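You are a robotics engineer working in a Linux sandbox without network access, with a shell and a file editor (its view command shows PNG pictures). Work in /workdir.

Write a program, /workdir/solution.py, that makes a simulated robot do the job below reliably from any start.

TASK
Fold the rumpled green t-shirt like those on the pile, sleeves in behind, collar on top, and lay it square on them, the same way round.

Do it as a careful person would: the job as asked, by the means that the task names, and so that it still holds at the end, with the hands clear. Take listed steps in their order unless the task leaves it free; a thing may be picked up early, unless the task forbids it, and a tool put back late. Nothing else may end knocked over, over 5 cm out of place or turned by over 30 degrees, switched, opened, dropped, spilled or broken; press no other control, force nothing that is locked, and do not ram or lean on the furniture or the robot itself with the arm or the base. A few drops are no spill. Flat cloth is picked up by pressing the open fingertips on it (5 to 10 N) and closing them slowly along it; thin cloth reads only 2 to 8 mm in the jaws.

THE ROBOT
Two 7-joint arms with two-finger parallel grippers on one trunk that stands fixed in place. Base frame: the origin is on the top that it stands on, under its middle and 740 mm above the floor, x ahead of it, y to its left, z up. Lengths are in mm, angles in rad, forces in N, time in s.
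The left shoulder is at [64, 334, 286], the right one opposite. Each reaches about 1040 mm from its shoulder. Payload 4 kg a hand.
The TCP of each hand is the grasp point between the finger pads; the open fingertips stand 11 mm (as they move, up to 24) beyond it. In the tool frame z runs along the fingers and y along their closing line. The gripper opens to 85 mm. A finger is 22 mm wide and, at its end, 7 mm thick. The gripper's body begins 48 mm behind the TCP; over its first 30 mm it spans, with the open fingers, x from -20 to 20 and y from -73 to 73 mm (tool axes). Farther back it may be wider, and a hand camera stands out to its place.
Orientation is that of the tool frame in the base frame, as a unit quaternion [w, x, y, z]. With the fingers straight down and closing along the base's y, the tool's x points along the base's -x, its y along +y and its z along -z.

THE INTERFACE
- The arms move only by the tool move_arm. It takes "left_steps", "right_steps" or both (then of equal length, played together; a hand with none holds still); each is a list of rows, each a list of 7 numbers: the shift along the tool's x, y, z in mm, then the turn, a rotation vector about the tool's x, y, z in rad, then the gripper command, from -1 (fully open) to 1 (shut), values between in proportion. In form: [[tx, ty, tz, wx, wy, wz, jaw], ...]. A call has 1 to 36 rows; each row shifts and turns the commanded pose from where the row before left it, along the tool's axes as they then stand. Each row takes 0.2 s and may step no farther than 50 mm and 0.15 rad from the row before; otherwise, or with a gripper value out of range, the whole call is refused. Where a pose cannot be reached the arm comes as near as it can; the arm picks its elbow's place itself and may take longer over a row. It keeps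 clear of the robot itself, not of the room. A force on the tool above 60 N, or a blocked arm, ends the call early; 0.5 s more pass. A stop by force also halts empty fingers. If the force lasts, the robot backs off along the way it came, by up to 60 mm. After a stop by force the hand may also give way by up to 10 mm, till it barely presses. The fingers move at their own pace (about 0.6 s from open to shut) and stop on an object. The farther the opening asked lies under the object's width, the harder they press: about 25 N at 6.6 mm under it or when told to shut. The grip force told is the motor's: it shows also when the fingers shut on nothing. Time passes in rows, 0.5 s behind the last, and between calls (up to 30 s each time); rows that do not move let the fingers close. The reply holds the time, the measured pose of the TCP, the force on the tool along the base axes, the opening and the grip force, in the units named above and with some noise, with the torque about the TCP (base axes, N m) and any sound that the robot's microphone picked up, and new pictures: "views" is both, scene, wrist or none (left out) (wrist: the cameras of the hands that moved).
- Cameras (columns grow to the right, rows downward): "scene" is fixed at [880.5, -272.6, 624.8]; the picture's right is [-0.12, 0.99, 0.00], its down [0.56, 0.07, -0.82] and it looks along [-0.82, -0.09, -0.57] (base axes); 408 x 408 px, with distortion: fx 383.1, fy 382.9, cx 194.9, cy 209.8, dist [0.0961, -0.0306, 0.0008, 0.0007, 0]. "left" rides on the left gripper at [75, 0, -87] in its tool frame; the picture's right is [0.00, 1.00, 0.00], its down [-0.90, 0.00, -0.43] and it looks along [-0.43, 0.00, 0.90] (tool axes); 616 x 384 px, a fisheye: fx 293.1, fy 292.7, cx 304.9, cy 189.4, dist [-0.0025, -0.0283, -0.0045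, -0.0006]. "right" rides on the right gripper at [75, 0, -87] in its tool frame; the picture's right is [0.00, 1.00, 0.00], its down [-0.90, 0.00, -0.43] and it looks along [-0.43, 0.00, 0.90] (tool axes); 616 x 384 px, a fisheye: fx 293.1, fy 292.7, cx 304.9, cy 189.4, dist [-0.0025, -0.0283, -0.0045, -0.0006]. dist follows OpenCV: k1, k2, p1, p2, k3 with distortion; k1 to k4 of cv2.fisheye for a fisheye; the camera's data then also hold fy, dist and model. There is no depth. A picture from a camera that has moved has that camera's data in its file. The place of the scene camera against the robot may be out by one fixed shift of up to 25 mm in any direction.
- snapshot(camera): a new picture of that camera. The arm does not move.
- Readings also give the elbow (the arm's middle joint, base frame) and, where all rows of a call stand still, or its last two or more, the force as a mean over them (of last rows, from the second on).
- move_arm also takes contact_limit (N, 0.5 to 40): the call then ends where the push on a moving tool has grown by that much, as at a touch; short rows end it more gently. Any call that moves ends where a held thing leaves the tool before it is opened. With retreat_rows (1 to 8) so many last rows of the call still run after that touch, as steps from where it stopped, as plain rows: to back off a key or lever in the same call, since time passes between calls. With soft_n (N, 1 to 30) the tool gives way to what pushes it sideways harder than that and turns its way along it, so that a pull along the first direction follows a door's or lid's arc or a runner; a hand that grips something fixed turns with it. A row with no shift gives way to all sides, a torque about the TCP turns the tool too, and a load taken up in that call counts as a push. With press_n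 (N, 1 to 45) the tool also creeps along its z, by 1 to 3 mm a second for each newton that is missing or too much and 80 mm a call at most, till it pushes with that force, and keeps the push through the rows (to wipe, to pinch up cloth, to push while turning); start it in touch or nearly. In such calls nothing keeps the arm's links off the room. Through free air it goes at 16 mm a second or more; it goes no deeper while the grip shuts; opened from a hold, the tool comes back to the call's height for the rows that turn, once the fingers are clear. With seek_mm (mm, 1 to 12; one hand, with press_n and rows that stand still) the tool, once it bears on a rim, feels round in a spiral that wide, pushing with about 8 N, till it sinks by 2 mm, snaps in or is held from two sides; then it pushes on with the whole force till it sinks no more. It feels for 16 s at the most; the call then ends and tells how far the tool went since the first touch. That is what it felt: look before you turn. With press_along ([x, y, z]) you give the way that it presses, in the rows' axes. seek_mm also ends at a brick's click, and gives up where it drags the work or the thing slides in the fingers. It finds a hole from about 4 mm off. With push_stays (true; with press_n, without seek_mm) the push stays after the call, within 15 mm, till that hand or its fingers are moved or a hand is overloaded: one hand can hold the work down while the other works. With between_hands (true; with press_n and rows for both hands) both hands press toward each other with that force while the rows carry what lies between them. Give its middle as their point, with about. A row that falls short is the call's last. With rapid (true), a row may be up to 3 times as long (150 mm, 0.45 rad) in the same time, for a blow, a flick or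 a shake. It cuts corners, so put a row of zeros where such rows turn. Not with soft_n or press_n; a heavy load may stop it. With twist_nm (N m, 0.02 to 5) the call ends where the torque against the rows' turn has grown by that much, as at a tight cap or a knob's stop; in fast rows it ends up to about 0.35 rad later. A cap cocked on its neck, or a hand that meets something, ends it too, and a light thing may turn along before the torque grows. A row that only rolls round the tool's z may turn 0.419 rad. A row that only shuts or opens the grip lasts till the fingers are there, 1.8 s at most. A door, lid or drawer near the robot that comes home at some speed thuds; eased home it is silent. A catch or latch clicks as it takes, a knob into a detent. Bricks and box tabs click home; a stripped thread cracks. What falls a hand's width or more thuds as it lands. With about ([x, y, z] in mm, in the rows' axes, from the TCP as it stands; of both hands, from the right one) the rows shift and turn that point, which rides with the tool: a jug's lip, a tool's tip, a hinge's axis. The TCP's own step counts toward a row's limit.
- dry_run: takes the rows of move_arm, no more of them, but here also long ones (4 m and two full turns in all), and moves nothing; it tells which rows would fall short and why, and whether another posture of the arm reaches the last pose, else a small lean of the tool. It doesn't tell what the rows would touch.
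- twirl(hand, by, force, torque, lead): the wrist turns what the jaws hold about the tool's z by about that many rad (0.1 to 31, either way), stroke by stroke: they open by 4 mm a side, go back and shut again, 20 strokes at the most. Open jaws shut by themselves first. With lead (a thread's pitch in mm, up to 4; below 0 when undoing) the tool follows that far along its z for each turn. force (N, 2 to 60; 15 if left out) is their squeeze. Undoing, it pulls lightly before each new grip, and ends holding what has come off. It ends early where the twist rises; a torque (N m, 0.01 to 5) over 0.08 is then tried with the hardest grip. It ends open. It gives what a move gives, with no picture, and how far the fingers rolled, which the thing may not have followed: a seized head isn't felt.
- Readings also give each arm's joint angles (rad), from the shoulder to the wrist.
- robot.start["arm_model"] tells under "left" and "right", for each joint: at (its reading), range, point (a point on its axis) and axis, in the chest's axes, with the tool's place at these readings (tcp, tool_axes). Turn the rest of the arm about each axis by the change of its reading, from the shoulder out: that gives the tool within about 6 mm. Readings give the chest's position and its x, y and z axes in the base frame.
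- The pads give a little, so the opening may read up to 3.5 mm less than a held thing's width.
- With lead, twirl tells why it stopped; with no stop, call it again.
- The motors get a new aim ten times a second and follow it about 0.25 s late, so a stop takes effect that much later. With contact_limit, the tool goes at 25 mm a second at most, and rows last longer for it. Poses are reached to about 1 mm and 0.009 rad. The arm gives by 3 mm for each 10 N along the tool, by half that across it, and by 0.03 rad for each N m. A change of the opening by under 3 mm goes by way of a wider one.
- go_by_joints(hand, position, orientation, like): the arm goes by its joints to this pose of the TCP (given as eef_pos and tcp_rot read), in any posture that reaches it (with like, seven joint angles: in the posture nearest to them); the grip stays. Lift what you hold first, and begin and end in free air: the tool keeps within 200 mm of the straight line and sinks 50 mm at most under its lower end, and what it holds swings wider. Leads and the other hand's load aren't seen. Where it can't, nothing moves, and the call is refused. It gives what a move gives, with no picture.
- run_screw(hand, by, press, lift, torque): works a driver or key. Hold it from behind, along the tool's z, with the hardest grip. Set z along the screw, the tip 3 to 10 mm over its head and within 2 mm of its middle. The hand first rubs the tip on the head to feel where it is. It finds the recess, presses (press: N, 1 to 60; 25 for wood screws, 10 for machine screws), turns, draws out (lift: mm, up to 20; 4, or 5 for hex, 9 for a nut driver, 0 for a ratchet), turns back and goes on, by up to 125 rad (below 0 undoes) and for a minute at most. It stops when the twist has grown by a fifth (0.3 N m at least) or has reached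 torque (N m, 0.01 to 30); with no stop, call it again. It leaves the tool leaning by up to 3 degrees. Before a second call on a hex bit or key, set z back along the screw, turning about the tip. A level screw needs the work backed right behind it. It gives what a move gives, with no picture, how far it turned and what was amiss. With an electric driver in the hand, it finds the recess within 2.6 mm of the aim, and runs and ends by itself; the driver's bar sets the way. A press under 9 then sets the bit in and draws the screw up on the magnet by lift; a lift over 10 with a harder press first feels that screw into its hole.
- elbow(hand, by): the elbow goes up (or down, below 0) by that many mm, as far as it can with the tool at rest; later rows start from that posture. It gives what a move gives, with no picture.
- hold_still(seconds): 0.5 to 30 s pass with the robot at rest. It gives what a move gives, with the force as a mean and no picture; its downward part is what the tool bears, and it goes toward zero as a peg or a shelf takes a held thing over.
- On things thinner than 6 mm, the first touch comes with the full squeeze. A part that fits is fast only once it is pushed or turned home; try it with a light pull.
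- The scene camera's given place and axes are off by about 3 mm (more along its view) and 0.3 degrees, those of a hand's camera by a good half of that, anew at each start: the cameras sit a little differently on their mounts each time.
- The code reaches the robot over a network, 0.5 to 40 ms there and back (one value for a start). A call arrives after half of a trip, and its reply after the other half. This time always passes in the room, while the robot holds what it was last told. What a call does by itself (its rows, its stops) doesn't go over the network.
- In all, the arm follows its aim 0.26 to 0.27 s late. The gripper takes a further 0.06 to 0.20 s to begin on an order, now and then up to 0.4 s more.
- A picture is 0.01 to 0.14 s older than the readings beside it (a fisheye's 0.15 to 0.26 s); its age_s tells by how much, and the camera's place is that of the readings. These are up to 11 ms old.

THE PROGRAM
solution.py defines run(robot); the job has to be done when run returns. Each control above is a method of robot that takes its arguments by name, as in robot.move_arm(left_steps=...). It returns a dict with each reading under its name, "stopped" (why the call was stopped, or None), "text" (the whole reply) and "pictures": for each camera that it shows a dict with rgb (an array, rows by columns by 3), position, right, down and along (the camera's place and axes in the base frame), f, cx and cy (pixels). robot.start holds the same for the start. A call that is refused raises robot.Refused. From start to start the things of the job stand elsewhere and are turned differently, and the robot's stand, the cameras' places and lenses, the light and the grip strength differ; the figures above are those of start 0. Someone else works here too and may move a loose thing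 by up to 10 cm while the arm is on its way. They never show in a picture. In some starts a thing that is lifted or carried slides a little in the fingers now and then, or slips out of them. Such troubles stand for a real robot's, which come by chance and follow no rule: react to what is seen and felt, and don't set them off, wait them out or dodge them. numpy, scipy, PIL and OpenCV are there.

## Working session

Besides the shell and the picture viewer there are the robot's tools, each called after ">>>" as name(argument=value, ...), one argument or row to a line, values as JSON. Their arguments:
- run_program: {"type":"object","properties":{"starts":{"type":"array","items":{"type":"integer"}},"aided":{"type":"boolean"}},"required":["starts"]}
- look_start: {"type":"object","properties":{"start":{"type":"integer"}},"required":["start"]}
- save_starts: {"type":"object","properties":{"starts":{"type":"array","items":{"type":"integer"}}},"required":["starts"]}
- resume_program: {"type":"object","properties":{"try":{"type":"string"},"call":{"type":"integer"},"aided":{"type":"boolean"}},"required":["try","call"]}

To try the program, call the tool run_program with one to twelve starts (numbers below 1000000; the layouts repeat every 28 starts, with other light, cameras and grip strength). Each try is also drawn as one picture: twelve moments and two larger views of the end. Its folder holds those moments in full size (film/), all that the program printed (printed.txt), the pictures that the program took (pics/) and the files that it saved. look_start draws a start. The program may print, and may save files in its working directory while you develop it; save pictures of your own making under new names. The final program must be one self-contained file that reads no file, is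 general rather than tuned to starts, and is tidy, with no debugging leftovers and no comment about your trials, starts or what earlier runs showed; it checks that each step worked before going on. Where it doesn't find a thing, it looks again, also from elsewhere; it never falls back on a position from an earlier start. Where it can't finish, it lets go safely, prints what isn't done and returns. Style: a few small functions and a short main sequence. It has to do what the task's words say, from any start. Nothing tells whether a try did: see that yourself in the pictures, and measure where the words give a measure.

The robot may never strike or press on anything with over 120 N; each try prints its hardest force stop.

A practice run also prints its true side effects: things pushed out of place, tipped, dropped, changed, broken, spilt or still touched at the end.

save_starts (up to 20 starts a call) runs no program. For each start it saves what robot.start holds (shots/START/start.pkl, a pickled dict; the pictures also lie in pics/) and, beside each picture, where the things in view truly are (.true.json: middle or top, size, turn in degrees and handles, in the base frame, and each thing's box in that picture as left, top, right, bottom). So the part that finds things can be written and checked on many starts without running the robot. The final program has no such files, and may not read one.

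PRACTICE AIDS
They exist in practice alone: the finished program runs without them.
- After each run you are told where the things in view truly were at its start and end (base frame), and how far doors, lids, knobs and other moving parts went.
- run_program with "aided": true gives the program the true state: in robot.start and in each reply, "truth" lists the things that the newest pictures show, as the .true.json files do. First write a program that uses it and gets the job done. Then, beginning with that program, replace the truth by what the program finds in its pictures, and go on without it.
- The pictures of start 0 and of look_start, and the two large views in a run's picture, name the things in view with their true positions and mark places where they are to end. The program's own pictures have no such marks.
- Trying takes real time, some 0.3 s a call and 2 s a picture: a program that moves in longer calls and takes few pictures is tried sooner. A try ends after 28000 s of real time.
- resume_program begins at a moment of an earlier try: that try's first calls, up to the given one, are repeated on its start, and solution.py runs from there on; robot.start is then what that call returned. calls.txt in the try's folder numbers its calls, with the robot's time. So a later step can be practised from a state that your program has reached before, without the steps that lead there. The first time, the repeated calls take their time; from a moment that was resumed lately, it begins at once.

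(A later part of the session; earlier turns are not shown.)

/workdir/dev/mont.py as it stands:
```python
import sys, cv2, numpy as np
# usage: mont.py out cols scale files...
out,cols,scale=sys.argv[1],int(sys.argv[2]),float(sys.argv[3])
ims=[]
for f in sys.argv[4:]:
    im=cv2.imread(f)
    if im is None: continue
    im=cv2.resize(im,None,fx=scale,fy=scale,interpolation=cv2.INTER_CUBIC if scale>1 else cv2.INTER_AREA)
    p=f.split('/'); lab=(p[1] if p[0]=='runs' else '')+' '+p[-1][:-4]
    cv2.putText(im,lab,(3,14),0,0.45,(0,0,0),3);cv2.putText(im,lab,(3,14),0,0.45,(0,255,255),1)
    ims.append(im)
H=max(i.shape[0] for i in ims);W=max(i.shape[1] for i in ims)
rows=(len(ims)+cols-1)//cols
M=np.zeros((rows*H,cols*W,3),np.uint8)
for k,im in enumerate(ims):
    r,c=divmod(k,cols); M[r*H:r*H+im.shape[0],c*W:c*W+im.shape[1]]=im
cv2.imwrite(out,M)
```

```bash
cd /workdir; cat dev/main.py | sed -n 430,900p
```

```text
        return (points - self.origin) @ axes(self.angle).T

    def collar_peak(self):
        """The far end of the collar, along and across the shirt."""
        return max((self.ends(u)[1], u) for u in range(20, 80, 4))

    def ends(self, u):
        """Where the cloth begins and ends along the line at this distance from its middle."""
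        return self.span(1, u)

    def sides(self, v):
        """Where the cloth begins and ends across the line at this distance from its hem."""
        return self.span(0, v)

    def span(self, axis, value):
        points = self.local(GRID[self.patch])
        found = points[np.abs(points[:, axis] - value) < 6, 1 - axis]
        if not len(found):
            raise Trouble("the shirt does not lie as its outline says")
        return found.min(), found.max()

    def nearest(self, point, depth):
        """The nearest place that is this deep in the cloth and on the table."""
        unfit = (self.depth < depth) | (GRID[..., 0] > self.front - 34)
        return GRID[self.patch][np.argmin((np.linalg.norm(GRID - point, axis=-1) + 999 * unfit)[self.patch])]

    def corner(self, tip, depth=34):
        """A grip on a corner or lobe of the rim."""
        near = GRID[self.patch & (np.linalg.norm(GRID - tip, axis=-1) < 60)]
        way = unit(tip - near.mean(0))
        return Grip(tip - depth * way, way, depth + 10, 0.1)


class Table:
    """The table's edges, the pile, and the free place where the shirt is worked."""

    def __init__(self, pictures):
        self.front, self.wall = table_edges(View(pictures))
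        self.near = max(self.front - 350, 75.0)
        found = packets(View(pictures, PILE_HEIGHT))
        if not found:
            raise Trouble("the pile is not in view")
        self.set_pile(found[0])
        self.covered = False

    def set_pile(self, pile):
        self.pile, self.taken = pile, ndimage.binary_dilation(pile.patch, iterations=12)
        self.end = min(GRID[pile.patch][:, 1].min() - 80, 230.0)
        self.y = max(min(-60.0, self.end - 220), self.wall + 340)

    def clear_of_edges(self, points):
        """Those of the points at which the fingers find the table under them."""
        x, y = points.T
        points = points[(x > x_off_feet(y, 105)) & (x < self.front - 18) & (y < self.end + 45)]
        if not len(points):
            raise Trouble("no part of the shirt lies on the free place")
        return points

    def follow_pile(self, pictures):
        """Notes where the pile is now, if it can be seen bare."""
        for pile in packets(View(pictures, PILE_HEIGHT)):
            if np.linalg.norm(pile.middle - self.pile.middle) < 130 and np.abs(pile.size - PILE_SIZE).max() < 30:
                self.set_pile(pile)
                return True
        return False


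def look(arms, left, right):
    """Pictures from both hands, held high over these two y."""
    rot = leaned(down(), X, 0.12)
    arms.travel({"left": ((440, left, 400), rot), "right": ((440, right, 400), rot)})
    arms.go({h: (None, None, 85) for h in HANDS}, hold=1, views="wrist")
    return [arms.state["pictures"][h] for h in HANDS]


def survey(arms):
    """Brings the hands away from the table's ends, unwinding the wrists, and looks over the whole table."""
    arms.go({h: ((420, 200 * SIDE[h], 380), arms.rot(h) @ turn(Z, -0.7 * SIDE[h] * arms.state[h + "_joint angles"][6]))
             for h in HANDS})
    for places in ((300, -150), (450, -250), (150, -200)):
        try:
            return Table(look(arms, *places))
        except Trouble as trouble:
            print("Looking again:", trouble)
    raise Trouble("the table and the pile were not found")


def look_at_pile(arms, table):
    y = table.pile.middle[1]
    return look(arms, y, min(y - 300, 0))[:1]


def find_shirt(arms, table):
    """A view of the free place and the shirt's patch in it; no patch if the shirt is not there."""
    for y in (table.y, table.y + 120):
        pictures = look(arms, y + 150, y - 150)
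        table.follow_pile(pictures)
        view = View(pictures)
        patches = [p for p in view.patches(without=table.taken) if GRID[p][:, 1].mean() < table.end + 50]
        if patches:
            return view, patches[0]
    return view, None


# Spreading

def make_room(arms, table, hand, y):
    """Takes the other hand out of the way of this one, which is to work at this y."""
    if hand == "right":
        swing = np.clip((y - 20) / 300, -0.3, 1.2)
        arms.travel({"left": (at(SHOULDER["left"][:2] + 420 * heading(swing), 400), down(swing))})
    else:
        arms.travel({"right": ((440, np.clip(y - 320, table.wall + 150, 0), 400), down())})


def draw_out(arms, table, hand, side=1):
    """Lifts the held shirt high and draws it out along the free place, to the left (1) or to the right (-1)."""
    x, y, z = arms.pos(hand)
    right_end = max(table.end - 550, table.wall + 150) if hand == "right" else table.y
    begin, end = (right_end, table.end) if side > 0 else (table.end - 40, right_end)
    arms.carry({hand: ((min(x + 30, table.front), y, min(z + 150, 450)),)}, {hand: ((450, (y + begin) / 2, 420),)},
               {hand: ((450, begin, 500), down())})
    arms.travel({hand: ((table.front - 80, begin, 500), down())})
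    arms.carry({hand: ((table.front - 180, end, 14),)})
    release(arms, (0, 20 * side))


def drag_out(arms, table, shirt, away_from, side=1):
    """Draws the shirt out by the tip that lies farthest from a point, which frees what is tucked in."""
    make_room(arms, table, "right", table.end)
    pinch(arms, {"right": shirt.corner(farthest(table.clear_of_edges(shirt.rim), away_from))})
    draw_out(arms, table, "right", side)


def drag_back(arms, table, shirt, away_from):
    """Draws the shirt out to the right by a corner of its hem, so that the opposite sleeve trails."""
    drag_out(arms, table, shirt, away_from, -1)


def take_back(arms, table, attempt):
    """Draws a shirt that lies badly on or beside the pile back to the free place."""
    view = View(look_at_pile(arms, table), PILE_HEIGHT / 2)
    points = [GRID.reshape(-1, 2)[np.argmax(depth_in(patch))] for patch in view.patches(without=table.taken)[:1]]
    points += [table.pile.middle] * table.covered
    if not points:
        raise Trouble("the shirt is not in view")
    point = points[attempt % len(points)]
    make_room(arms, table, "left", table.y)
    arms.travel({"left": (at(point, 160), down())})
    arms.go({"left": (at(point, 90), None, 60)})
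    arms.go({"left": (at(point, 0),), "step": 5}, contact_limit=3)
    level = arms.pos("left")[2]
    arms.go({"left": (at(point, level + 110),)})
    pinch(arms, {"left": Grip(point, Y[:2], 60, 0)}, level=level)
    draw_out(arms, table, "left")


def lay_inward(arms, table, left_x, right_x, y):
    """Lifts the shirt between both hands, draws its top edge taut and lays it in over the table's edge."""
    span = np.linalg.norm(arms.pos("left") - arms.pos("right")) - 10

    def both(x, z, skew=0):
        return {h: ((x + s * skew / 2, y + s * span / 2, z),) for h, s in zip(HANDS, (1, -1))}

    arms.carry({h: (arms.pos(h) + (10, -4 * SIDE[h], 100),) for h in HANDS}, both(table.front - 30, 380))
    span += 200
    arms.carry({**both(table.front - 30, 380), "step": 3}, contact_limit=2)
    span = np.linalg.norm(arms.pos("left") - arms.pos("right")) - 4
    x, skew = (left_x + right_x) / 2, left_x - right_x
    span = np.sqrt(span ** 2 - skew ** 2)
    arms.carry(both(table.front + 35, 370, skew), both(table.front + 35, 200, skew),
               both(table.front - 130, 75, skew), both(x, 12, skew))


def open_out(arms, table, shirt):
    """Spreads the drawn-out shirt between its two ends, which are a sleeve and the opposite corner of the hem."""
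    points = table.clear_of_edges(shirt.rim)
    corner = farthest(points, (table.front - 180, table.end))
    pinch(arms, {"left": shirt.corner(farthest(points, corner), 38), "right": shirt.corner(corner, 38)})
    x, between_feet = max(table.near + 10, 125), table.near < 115
    lay_inward(arms, table, x, x + 45, min(table.end - 220, 0) if between_feet else table.y)
    release(arms, (-15, 0))


def shift_grip(arms, table, shirt):
    """Spreads the shirt between its left end and its far corner, so that a flap rolled around its ends falls out."""
    points = table.clear_of_edges(shirt.rim)
    left = farthest(points, farthest(points, (table.front - 180, table.end)))
    corner = points[np.argmax(points @ (1, 0.2) - 999 * (np.linalg.norm(points - left, axis=1) < 270))]
    pinch(arms, {"left": shirt.corner(left, 38), "right": shirt.corner(corner, 36)})
    lay_inward(arms, table, table.near + 10, table.near + 20, table.y)
    release(arms, (-20, 0))


def side_grips(table, shirt):
    """Grips on the far side: at the hem's corner and at the shoulder, or at the sleeve if the shoulder is tucked in."""
    points = table.clear_of_edges(shirt.rim)
    v, u = shirt.local(points).T
    corner = shirt.corner(points[np.argmax(u - 1.3 * v)], 36)
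    shoulder = shirt.nearest(shirt.place(385, 140), 16)
    if np.linalg.norm(shoulder - shirt.place(385, 140)) > 70:
        return {"left": shirt.corner(points[np.argmax(u + 0.7 * v)], 38), "right": corner}
    return {"left": Grip(shoulder, shirt.across, 46, 0), "right": corner}


def turn_over(arms, table, shirt):
    """Lifts the shirt by its far side and lays it down again, flatter and on its other face."""
    pinch(arms, side_grips(table, shirt))
    lay_inward(arms, table, table.near + 15, table.near, table.y)
    release(arms, (-25, 0))


# Folding

def fold_near_side(arms, table, shirt):
    """Lifts the face-up shirt on its far fold line, so that this side falls behind, and lays it face down."""
    top, bottom = np.clip(shirt.collar_peak()[1] + 39, 70, 104), shirt.sides(shirt.ends(90)[0] + 40)[1] - 52
    shoulder = Grip(shirt.place(shirt.ends(top)[1] - 16, top), shirt.across, 44, 0).within(table.front + 8)
    hem = Grip(shirt.place(shirt.ends(bottom)[0] + 34, bottom), -shirt.along, 44, 0.1)
    pinch(arms, {"left": shoulder, "right": hem})
    x = max(table.front - 312, 95)
    lay_inward(arms, table, x, max(x + 10, 160), max(min(table.y, -160), table.wall + 310))
    release(arms, (-25, 0))


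def fold_far_side(arms, table, shirt):
    """Lays the far side and its sleeve over the face-down shirt."""
    places = np.arange(40, 380, 20.0)
    near = np.polyfit(places, [shirt.sides(v)[0] for v in places], 1)
    hinge = shirt.place(0, np.polyval(near, 0) + 172)
    outward = axes(angle_of(shirt.place(420, np.polyval(near, 420) + 198) - hinge))[1]
    u = shirt.sides(40)[1]
    hem = Grip(shirt.place(shirt.ends(u - 20)[0] + 16, u - 28), shirt.across, 36, 0.1)
    points = shirt.local(shirt.rim)
    tip = shirt.corner(shirt.place(*points[np.argmax(points[:, 1] + 0.3 * points[:, 0])]))
    grips = {"left": Grip(tip.point, shirt.across, 42, 0.08).within(table.front), "right": hem.within(table.front)}
    pinch(arms, grips)
    held, rots = {h: grip.point for h, grip in grips.items()}, dict(arms.wish)
    radius = {h: (held[h] - hinge) @ outward for h in HANDS}
    swing = {"left": 7 * shirt.along - radius["left"] * outward, "right": -radius["right"] * outward}
    arms.carry(*({"step": 30, **{h: (at(held[h] + swing[h] * (1 - np.cos(a)), 12 + 0.8 * radius[h] * np.sin(a)),
                                     leaned(rots[h], -outward, 0.08 * a)) for h in HANDS}}
                 for a in np.linspace(0.6, np.pi, 6)))
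    release(arms, -50 * outward)


def leaning_pose(hand, pos, rot, way, lean):
    """The pose leaned this way, and farther if the wrist would else come too near its shoulder."""
    rots = [leaned(rot, way, angle) for angle in np.arange(lean, 0.8, 0.02)]
    return pos, next((r for r in rots if np.linalg.norm(pos - HAND * r[:, 2] - SHOULDER[hand]) > 271), rots[0])


def abreast(middle, angle, z, span, lean):
    """Both hands side by side across the heading, leaned toward it and a little apart."""
    along, across = axes(angle)
    return {h: leaning_pose(h, at(middle - SIDE[h] * across * span / 2, z),
                            leaned(down(angle - np.pi / 2), -SIDE[h] * across, APART), along, lean) for h in HANDS}


def over(pile, s, z, span, lean=0.0):
    """Both hands abreast over the pile, `s` from its middle away from the collar and `z` above it."""
    return abreast(pile.middle - s * pile.toward_collar, angle_of(-pile.toward_collar), PILE_HEIGHT + z, span, lean)


def drape(arms, pile, middle, angle, span):
    """Lifts the strip by its shoulders, lays its hem half on the pile and the collar half back over it."""
    def sweep(*path):
        arms.carry(*({**over(pile, s, z, span, lean), "step": 30} for s, z, lean in path))

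    out = angle_of(-pile.toward_collar)
    arms.carry({**abreast(middle + (10, -10), angle, 80, span, 0.1), "step": 20},
               abreast(middle + (50, 20), angle, 250, span, 0.05),
               abreast(middle + (100, 70), angle - 0.4, 425, span, 0))
    places = np.linspace([*middle + (100, 70), angle - 0.4], [*pile.middle + 30 * heading(out), out], 4)[1:]
    arms.carry(*({**abreast(place[:2], place[2], 440, span, 0), "step": 30} for place in places))
    arms.carry({**over(pile, -70, 394, span), "step": 20}, hold=3)
    sweep((-54, 368, 0), (42, 277, 0), (133, 190, 0))
    with suppress(Trouble):
        sweep((80, 150, 0), (0, 85, 0), (-55, 24, 0.06))


def stroke_shoulders(arms, pile, span):
    """Lets go of the shoulders, strokes them down and lifts the hands; tells whether both got to the end."""
    end = over(pile, -98, 28, span, 0.25)
    arms.go({h: (None, None, 26) for h in HANDS}, hold=1)
    with suppress(Trouble):
        arms.go(end)
    reached = all(np.linalg.norm(arms.pos(h) - end[h][0]) < 18 for h in HANDS)
    arms.go(*[over(pile, -90, 70, span, 0.25)] * reached, over(pile, 0, 130, span))
    return reached


def pat_flat(arms, pile, stroke):
    """Pats the folded shirt flat with the open left hand, after stroking its collar down if need be."""
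    def pose(s, z):
        out = -pile.toward_collar
        return {"left": leaning_pose("left", at(pile.middle + s * out, PILE_HEIGHT + z), down(angle_of(out)), out, 0)}

    arms.travel(pose(-20, 130))
    arms.go({"left": (None, None, 85)}, hold=1)
    if stroke:
        arms.go(*({**pose(s, z), "step": 30} for s, z in ((-35, 36), (-75, 22), (-112, 18), (-100, 60))))
    for s in (-82, -28, 26, 80):
        arms.go(pose(s, 50), {**pose(s, 8), "step": 22})
        arms.go({"left": (None,)}, hold=8, press_n=5, press_along=(-Z @ arms.rot("left")).tolist())
        arms.go(pose(s, 50))


def lay_on_pile(arms, table, shirt):
    """Takes the folded strip by both shoulders and lays it, folded in half, on the pile."""
    if not table.follow_pile(look_at_pile(arms, table)):
        raise Trouble("the pile is not in view")
    middle, span = np.mean(shirt.sides(380)) + 4, 146
    lanes = {h: middle - SIDE[h] * span / 2 for h in HANDS}
    ends = {h: shirt.ends(lanes[h])[1] for h in HANDS}
    v = np.mean([*ends.values()]) - 52
    grips = {h: Grip(shirt.place(v, lanes[h]), shirt.along, np.clip(ends[h] - v + 12, 54, 76), 0.14) for h in HANDS}
    pinch(arms, grips, APART, least=3.4)
    table.covered = True
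    drape(arms, table.pile, shirt.place(v, middle), shirt.angle, span - 5)
    stroked = stroke_shoulders(arms, table.pile, span - 5)
    make_room(arms, table, "left", table.pile.middle[1])
    with suppress(Trouble):
        pat_flat(arms, table.pile, not stroked)
    arms.go({"left": (at(arms.pos("left"), PILE_HEIGHT + 150),)})


def lies_square(arms, table, slack):
    """Whether the shirt keeps within the pile's outline, with its print on top and lying as the pile's own did."""
    def long_axis(points):
        return np.linalg.eigh(np.cov(points.T))[1][:, 1]

    pile = table.pile
    place, beyond = pile.print.mean(0) + 10 * pile.toward_collar, depth_in(pile.patch) < -12 * slack
    return any(area(top.patch & beyond) < 900 * slack and len(top.print) > 0.7 * len(pile.print) / slack
               and np.linalg.norm(top.print.mean(0) - place) < 26 * slack
               and abs(long_axis(top.print) @ long_axis(pile.print)) > np.cos(0.19 * slack)
               for top in packets(View(look_at_pile(arms, table), PILE_HEIGHT + 20)))


# The job

def let_go(arms, table):
    """Opens and raises the hands; a shirt that hangs from one of them is first laid on the free place."""
    keep = [h for h in arms.holding() if arms.pos(h)[2] > 150 or arms.pos(h)[1] > table.end + 50][:1]
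    free = [h for h in HANDS if h not in keep]
    with suppress(Trouble):
        arms.go({h: (None, None, 40) for h in free}, hold=1)
        arms.go({h: (at(arms.pos(h), max(arms.pos(h)[2], 130)),) for h in free})
    with suppress(Trouble):
        for hand in keep:
            make_room(arms, table, hand, max(table.end, arms.pos(hand)[1]) if hand == "right" else table.y)
            draw_out(arms, table, hand)


def next_step(arms, table, tried, troubles):
    """Looks at the shirt and returns the step that suits it as it lies, with what that step needs."""
    view, patch = find_shirt(arms, table)
    if patch is None:
        return take_back, tried.count(take_back)
    last, stuck = tried[-1] if tried else None, troubles >= 2
    for folds in {fold_near_side: [1], fold_far_side: [2, 1], lay_on_pile: [2]}.get(last, []):
        shirt = Shirt(view, patch, folds, table.front)
        if shirt.lies_folded(0.85 + 0.15 * tried.count(fold_near_side)) and not stuck:
            return (fold_far_side if folds == 1 else lay_on_pile), shirt
    shirt, turns = Shirt(view, patch, 0, table.front), tried[-5:].count(turn_over)
    if not stuck:
        if last in ([open_out] if troubles else [drag_out, drag_back]):
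            return open_out, shirt
        if shirt.lies_ready():
            return fold_near_side, shirt
        span = np.linalg.norm(np.subtract(*(grip.point for grip in side_grips(table, shirt).values())))
        if area(patch) > 70000 and abs(wrap(shirt.angle - 2)) < 1.75 and 210 < span < 460 and turns < 5:
            return turn_over, shirt
        if last in (open_out, shift_grip) and tried[-2:] != [shift_grip] * 2:
            return shift_grip, shirt
        if area(patch) > 90000:
            return drag_back, shirt, shirt.place(SHIRT_LENGTH, 0)
    count = tried.count(drag_out)
    return drag_out, shirt, GRID[patch].mean(0) - (330 if count else 30) * heading(1.6 * (1 - count))


def fold_and_lay(arms, table):
    """Works on the shirt, looking at it anew after every step, until it has been laid on the pile."""
    tried, troubles = [], 0
    while len(tried) < MOST_STEPS and troubles < 6:
        try:
            step, *needs = next_step(arms, table, tried, troubles)
            tried.append(step)
            step(arms, table, *needs)
            if step is lay_on_pile:
                return
            troubles = 0
        except Trouble as trouble:
            print("Looking again:", trouble)
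            let_go(arms, table)
            troubles += 1
    raise Trouble("the shirt could not be folded and laid on the pile")


def run(robot):
    arms = Arms(robot)
    try:
        table = survey(arms)
        for slack in (1.0, 1.25, 1.5):
            fold_and_lay(arms, table)
            if lies_square(arms, table, slack):
                return print("Done: the shirt lies folded on the pile.")
        raise Trouble("the folded shirt does not lie square on the pile")
    except Trouble as trouble:
        print("Not done:", trouble)
```

```bash
cd /workdir; cat dev/dbg.py dev/short.py dev/mk.sh; ls runs/035_start71 runs/035_start47; cat runs/035_start71/printed.txt; cat runs/035_start47/printed.txt
```

```text
# ---- development hooks ----
import time as _time, os as _os, pickle as _pickle, traceback as _tb
np.set_printoptions(precision=1, suppress=True, linewidth=200)
_START = int(_os.path.basename(_os.getcwd()).split('start')[-1]) if 'start' in _os.path.basename(_os.getcwd()) else -1
class _Spy:
    def __init__(self, robot):
        self._r = robot; self.start = robot.start; self.Refused = robot.Refused; self.log = open('moves.txt', 'w'); self.n = 0; self.clock = robot.start['clock']
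    def __getattr__(self, name):
        def call(**kw):
            t = _time.time()
            if name == 'move_arm' and 'views' not in kw:
                st = _D.get('step')
                if 'contact_limit' in kw: kw['views'] = 'scene'
                elif st == 'lay_on_pile' and (kw.get('left_steps') or [[0]])[-1][-1] > -0.9: kw['views'] = 'both'
                elif st == 'fold_far_side' and 'press_n' not in kw and (kw.get('left_steps') or [[0]])[-1][-1] > 0.9: kw['views'] = 'both'
            try:
                s = getattr(self._r, name)(**kw)
            except self._r.Refused as e:
                self.n += 1; print('  REFUSED', self.n, name, kw.get('hand'), kw.get('position'), e); raise
            self.n += 1; self.clock = s.get('clock', self.clock)
            if name != 'snapshot':
                hs = [h for h in HANDS if h + '_steps' in kw or kw.get('hand') == h]
                line = '%d %s %s rt%.0f t%.1f %s ' % (self.n, name[:5], len(kw.get('left_steps', kw.get('right_steps', []))), _time.time() - t, s['clock'], 'STOP ' + s['stopped'][:70] if s['stopped'] else '')
                line += ' '.join('%s %s w%.1f F%s q%s e%s' % (h[0], np.round(s[h + '_eef_pos']).astype(int), s[h + '_gripper_width'], np.array(s[h + '_ft_force']), np.array(s[h + '_joint angles']), np.round(s[h + '_elbow']).astype(int)) for h in hs)
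                for l in s['text'].splitlines():
                    if 'out of reach' in l or 'sound' in l or 'heard' in l or 'slip' in l:
                        line += '\n   ! ' + l; print('  !', self.n, l)
                if max([np.linalg.norm(s[h + '_ft_force'][:2]) for h in HANDS]) > 7: print('  FORCE', self.n, [np.array(s[h + '_ft_force']) for h in HANDS])
                if s['stopped'] and 'as much as was asked' not in s['stopped']: print('  STOP', self.n, s['stopped'])
                self.log.write(line + '\n'); self.log.flush()
            return s
        return call
_D = dict(n=0, im=None, spy=None, name='')
def _px(p):
    return np.rint((np.asarray(p)[..., 1::-1] - CORNER[::-1]) / CELL * 2).astype(np.int32)
def _save():
    im, cy = _D['im'], _D['cy']
    c = int((cy - CORNER[1]) / CELL * 2); c = min(max(c, 380), im.shape[1] - 380)
    cv2.imwrite(_D['name'], im[80:660, c - 380:c + 380, ::-1])
def _new(view, name, cy):
    _D['n'] += 1
    _D.update(im=cv2.resize(view.rgb, None, fx=2, fy=2, interpolation=cv2.INTER_CUBIC), name='v%02d_%s.png' % (_D['n'], name), cy=cy)
_Shirt_init = Shirt.__init__
def _shirt_init(self, view, patch, folds, front=999):
    _Shirt_init(self, view, patch, folds, front)
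    _new(view, 'shirt%d' % folds, GRID[patch].mean(0)[1])
    for p in _px(self.origin + self.outline @ axes(self.angle)): cv2.circle(_D['im'], tuple(map(int, p)), 1, (255, 0, 255), -1)
    _save()
    print('[%d] %s %.0fk miss %.1f/%.0f/%.0f ang %.0f print %d' % (_D['spy'].n, _D['name'][:-4], area(patch) / 1000, self.miss, self.side_miss, self.hem_miss, np.degrees(self.angle), len(self.print) * 4), end='')
Shirt.__init__ = _shirt_init
_packets = packets
def packets(view):
    ps = _packets(view); keep = dict(_D)
    if _D.get('quiet'): return ps
    _new(view, 'pile', ps[0].middle[1] if ps else 300)
    for p in ps:
        cv2.polylines(_D['im'], [_px(cv2.boxPoints(cv2.minAreaRect(GRID[p.patch].astype(np.float32))))], True, (255, 0, 255), 1)
        print('[%d] %s' % (_D['spy'].n, _D['name'][:-4]), p.middle, 'out %.1f' % np.degrees(angle_of(-p.toward_collar)), p.size, 'print', p.print.mean(0), len(p.print) * 4)
    _save(); keep['n'] = _D['n']; _D.update(keep)
    return ps
_find_shirt = find_shirt
def find_shirt(arms, table):
    _D['quiet'] = True; was = table.pile.middle
    try: return _find_shirt(arms, table)
    finally:
        _D['quiet'] = False
        if np.linalg.norm(table.pile.middle - was) > 15: print('  pile followed to', table.pile.middle, table.pile.size)
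_pinch = pinch
def pinch(arms, grips, *a, **k):
    if _D['im'] is not None:
        for h, g in grips.items():
            cv2.arrowedLine(_D['im'], tuple(map(int, _px(g.point - (0 if g.tilt else g.way * g.opening / 2)))), tuple(map(int, _px(g.point + g.way * g.opening * (1 if g.tilt else .5)))), (255, 0, 0) if h == 'left' else (0, 128, 255), 2)
        _save()
    try:
        return _pinch(arms, grips, *a, **k)
    finally:
        print('', ' '.join('%s(%.0f,%.0f) w%.1f' % (h[0], *g.point, arms.width(h)) for h, g in grips.items()))
_pas = press_and_shut
def press_and_shut(arms, grips, level, apart, force):
    if force == 10: print(' AGAIN', {h: arms.width(h) for h in HANDS}, list(grips), end='')
    _pas(arms, grips, level, apart, force)
    if apart: print(' w', [arms.width(h) for h in HANDS], end='')
_next_step = next_step
def next_step(*a):
    s = _next_step(*a); _D['step'] = s[0].__name__; print('  ->', _D['step'], end=''); return s
_run = run
def run(robot):
    _D['spy'] = _Spy(robot)
    try:
        _run(_D['spy'])
    except Exception:
        print(_tb.format_exc()[-700:])

MOST_STEPS = 18
_lies_square = lies_square
def lies_square(arms, table, slack):
    ok = _lies_square(arms, table, slack); print('SQUARE', ok)
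    return ok or slack > 1.2
#!/bin/bash
cd /workdir; cat dev/main.py dev/dbg.py "$@" > solution.py; python3 -c "import runpy; runpy.run_path('solution.py')" && echo ok
runs/035_start47:
calls.txt
film
film.png
moves.txt
pics
printed.txt
solution.py
v01_pile.png
v02_shirt0.png
v03_shirt0.png
v04_shirt0.png
v05_shirt0.png
v06_shirt0.png
v07_shirt0.png
v08_shirt0.png
v09_shirt0.png
v10_shirt0.png
v11_shirt0.png
v12_shirt0.png
v13_shirt0.png
v14_shirt0.png
v15_shirt0.png
v16_shirt0.png
v17_shirt1.png
v18_shirt2.png
v19_pile.png
v20_pile.png

runs/035_start71:
calls.txt
film
film.png
moves.txt
pics
printed.txt
solution.py
v01_pile.png
v02_shirt0.png
v03_shirt0.png
v04_shirt0.png
v05_shirt0.png
v06_shirt1.png
v07_shirt2.png
v08_pile.png
v09_pile.png
v10_shirt0.png
v11_shirt0.png
v12_shirt0.png
v13_shirt0.png
v14_shirt0.png
v15_shirt0.png
v16_shirt0.png
v17_shirt1.png
v18_shirt0.png
v19_shirt0.png
v20_shirt0.png
v21_shirt0.png
v22_shirt0.png
v23_shirt0.png
v24_shirt0.png
v25_shirt0.png
v26_shirt1.png
v27_shirt0.png
v28_shirt0.png
[4] v01_pile [298.6 399.4] out 3.7 [181.8 212.2] print [321.7 394.4] 4288
[7] v02_shirt0 34k miss 14.3/38/8 ang 182 print 0  -> drag_out r(150,-82) w2.0
[19] v03_shirt0 56k miss 12.6/27/8 ang 196 print 0  -> open_out l(317,182) w3.8 r(403,-178) w7.1
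[31] v04_shirt0 48k miss 15.2/32/33 ang 93 print 0  -> shift_grip l(150,136) w5.0 r(294,-67) w2.5
[43] v05_shirt0 131k miss 9.7/9/3 ang 79 print 3976  -> fold_near_side l(436,117) w3.1 r(369,-228) w6.5
[55] v06_shirt1 111k miss 6.2/6/9 ang 93 print 0  -> fold_far_side l(442,11) w2.8 r(391,-300) w2.9
[65] v07_shirt2 72k miss 5.7/3/4 ang 91 print 0  -> lay_on_pile[68] v08_pile [298.2 403.5] out 4.8 [178.4 213.6] print [322.  395.5] 4300
 w [8.3, 8.7] l(172,41) w8.3 r(318,43) w8.7
[99] v09_pile [299.  405.9] out -176.0 [199.1 222.9] print [299.9 389.7] 3924
SQUARE False
  -> take_back l(287,408) w7.4
  pile followed to [298.6 391.7] [191.4 212.1]
[124] v10_shirt0 34k miss 13.7/21/8 ang 145 print 40  -> drag_out r(268,218) w2.8
[136] v11_shirt0 46k miss 12.5/26/8 ang 197 print 0  -> open_out l(281,179) w4.6 r(422,-96) w3.8
[148] v12_shirt0 78k miss 13.1/27/8 ang 166 print 272  -> turn_over l(218,108) w7.8 r(375,-103) w2.6
[160] v13_shirt0 110k miss 12.6/21/6 ang 85 print 0  -> turn_over l(410,52) w3.1 r(382,-189) w3.1
[172] v14_shirt0 123k miss 10.6/11/36 ang 67 print 3660  -> turn_over l(454,0) w3.1 r(363,-234) w2.8
[184] v15_shirt0 120k miss 12.3/7/17 ang 80 print 0  -> turn_over l(386,90) w3.5 r(351,-215) w2.6
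[196] v16_shirt0 125k miss 11.2/11/27 ang 78 print 3056  -> fold_near_side l(366,100) w3.6 r(333,-226) w2.5
[208] v17_shirt1 102k miss 10.7/19/5 ang 88 print 0[208] v18_shirt0 102k miss 12.3/14/15 ang 273 print 0  -> drag_back r(192,78) w5.7
[220] v19_shirt0 57k miss 12.6/11/25 ang 91 print 124  -> open_out l(367,113) w2.7 r(301,-248) w7.9
[232] v20_shirt0 84k miss 11.7/40/6 ang 243 print 0  -> shift_grip l(156,130) w3.2 r(341,15) w2.5
[244] v21_shirt0 104k miss 12.1/13/6 ang -2 print 2272  -> shift_grip l(153,43) w2.6 r(443,58) w6.2
[256] v22_shirt0 111k miss 12.9/26/3 ang -3 print 0  -> drag_back r(137,84) w2.4
[268] v23_shirt0 47k miss 12.5/9/24 ang 88 print 0  -> open_out l(412,151) w6.7 r(308,-237) w3.1
[280] v24_shirt0 86k miss 12.0/5/40 ang 52 print 0  -> turn_over l(390,-32) w3.0 r(197,-272) w2.9
[292] v25_shirt0 122k miss 12.2/5/16 ang 78 print 3680  -> fold_near_side l(363,122) w3.7 r(330,-220) w2.7
[304] v26_shirt1 98k miss 10.7/4/26 ang 85 print 0[304] v27_shirt0 98k miss 12.7/14/4 ang 0 print 0  -> drag_back r(181,65) w3.7
[316] v28_shirt0 54k miss 13.9/31/8 ang 186 print 556  -> open_out l(315,91) w7.0 r(303,-246) w8.0
Not done: the shirt could not be folded and laid on the pile
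[4] v01_pile [295.3 468.3] out 10.5 [187.6 215.5] print [319.1 467.2] 3728
[7] v02_shirt0 34k miss 14.3/29/21 ang 286 print 0  -> drag_out r(200,-34) w3.3
[19] v03_shirt0 62k miss 11.7/20/8 ang 186 print 0  -> open_out l(321,221) w6.0 r(373,-172) w4.1
[31] v04_shirt0 54k miss 15.1/30/8 ang 186 print 0  -> shift_grip l(153,148) w3.3 r(284,-57) w2.2
[43] v05_shirt0 107k miss 11.4/14/5 ang 354 print 0  -> shift_grip l(121,69) w3.0 r(452,34) w2.6
[55] v06_shirt0 115k miss 9.3/21/5 ang 197 print 0  -> turn_over l(139,112) w2.9 r(378,127) w2.8
[67] v07_shirt0 104k miss 10.5/16/4 ang 84 print 0  -> turn_over l(448,62) w7.0 r(402,-228) w3.3
[79] v08_shirt0 112k miss 12.2/27/2 ang 357 print 0  -> drag_back r(145,-211) w10.8
  STOP 84 stopped in row 3 (right hand): the held thing left the tool; the commanded pose is now the measured one
Looking again: stopped in row 3 (right hand): the held thing left the tool; the commanded pose is now the measured one
[89] v09_shirt0 111k miss 12.4/27/3 ang -3 print 0  -> drag_back r(141,-198) w2.0
  STOP 94 stopped in row 3 (right hand): the held thing left the tool; the commanded pose is now the measured one
Looking again: stopped in row 3 (right hand): the held thing left the tool; the commanded pose is now the measured one
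[99] v10_shirt0 111k miss 12.4/29/3 ang 354 print 0  -> drag_out r(451,32) w3.0
[111] v11_shirt0 64k miss 12.3/18/8 ang 195 print 0  -> open_out l(318,227) w3.9 r(392,-137) w4.4
[123] v12_shirt0 90k miss 12.1/6/40 ang 42 print 724  -> turn_over l(400,-76) w3.4 r(188,-261) w3.9
[135] v13_shirt0 104k miss 13.7/25/35 ang 56 print 0  -> turn_over l(456,-50) w3.8 r(243,-227) w6.3
[147] v14_shirt0 129k miss 9.9/7/36 ang 72 print 3696  -> turn_over l(456,14) w3.0 r(376,-260) w2.8
[159] v15_shirt0 127k miss 9.8/4/8 ang 85 print 0  -> turn_over l(404,110) w3.2 r(367,-226) w2.9
[171] v16_shirt0 134k miss 8.0/4/7 ang 84 print 4016  -> fold_near_side l(380,124) w5.5 r(362,-239) w5.5
[183] v17_shirt1 111k miss 5.0/5/4 ang 89 print 0  -> fold_far_side l(444,-51) w3.2 r(370,-354) w4.3
[193] v18_shirt2 76k miss 5.4/4/6 ang 93 print 0  -> lay_on_pile[196] v19_pile [294.9 473.3] out 10.8 [181.5 216.5] print [319.2 468.3] 3828
 w [8.5, 4.2] l(166,3) w8.5 r(312,9) w4.2
[227] v20_pile [294.3 475.9] out 10.4 [183.3 226.8] print [313.2 474.9] 4012
SQUARE True
Done: the shirt lies folded on the pile.
```

```bash
cd /workdir; python3 dev/mont.py /tmp/m1.png 4 0.62 runs/035_start71/v09*.png runs/035_start71/v14*.png runs/035_start71/v15*.png runs/035_start71/v16*.png runs/035_start71/v17*.png runs/035_start71/v24*.png runs/035_start71/v25*.png runs/035_start71/v26*.png; python3 dev/mont.py /tmp/m2.png 4 0.62 runs/035_start47/v0[4-9]*.png runs/035_start47/v1[0-5]*.png
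```

```text
(no output)
```

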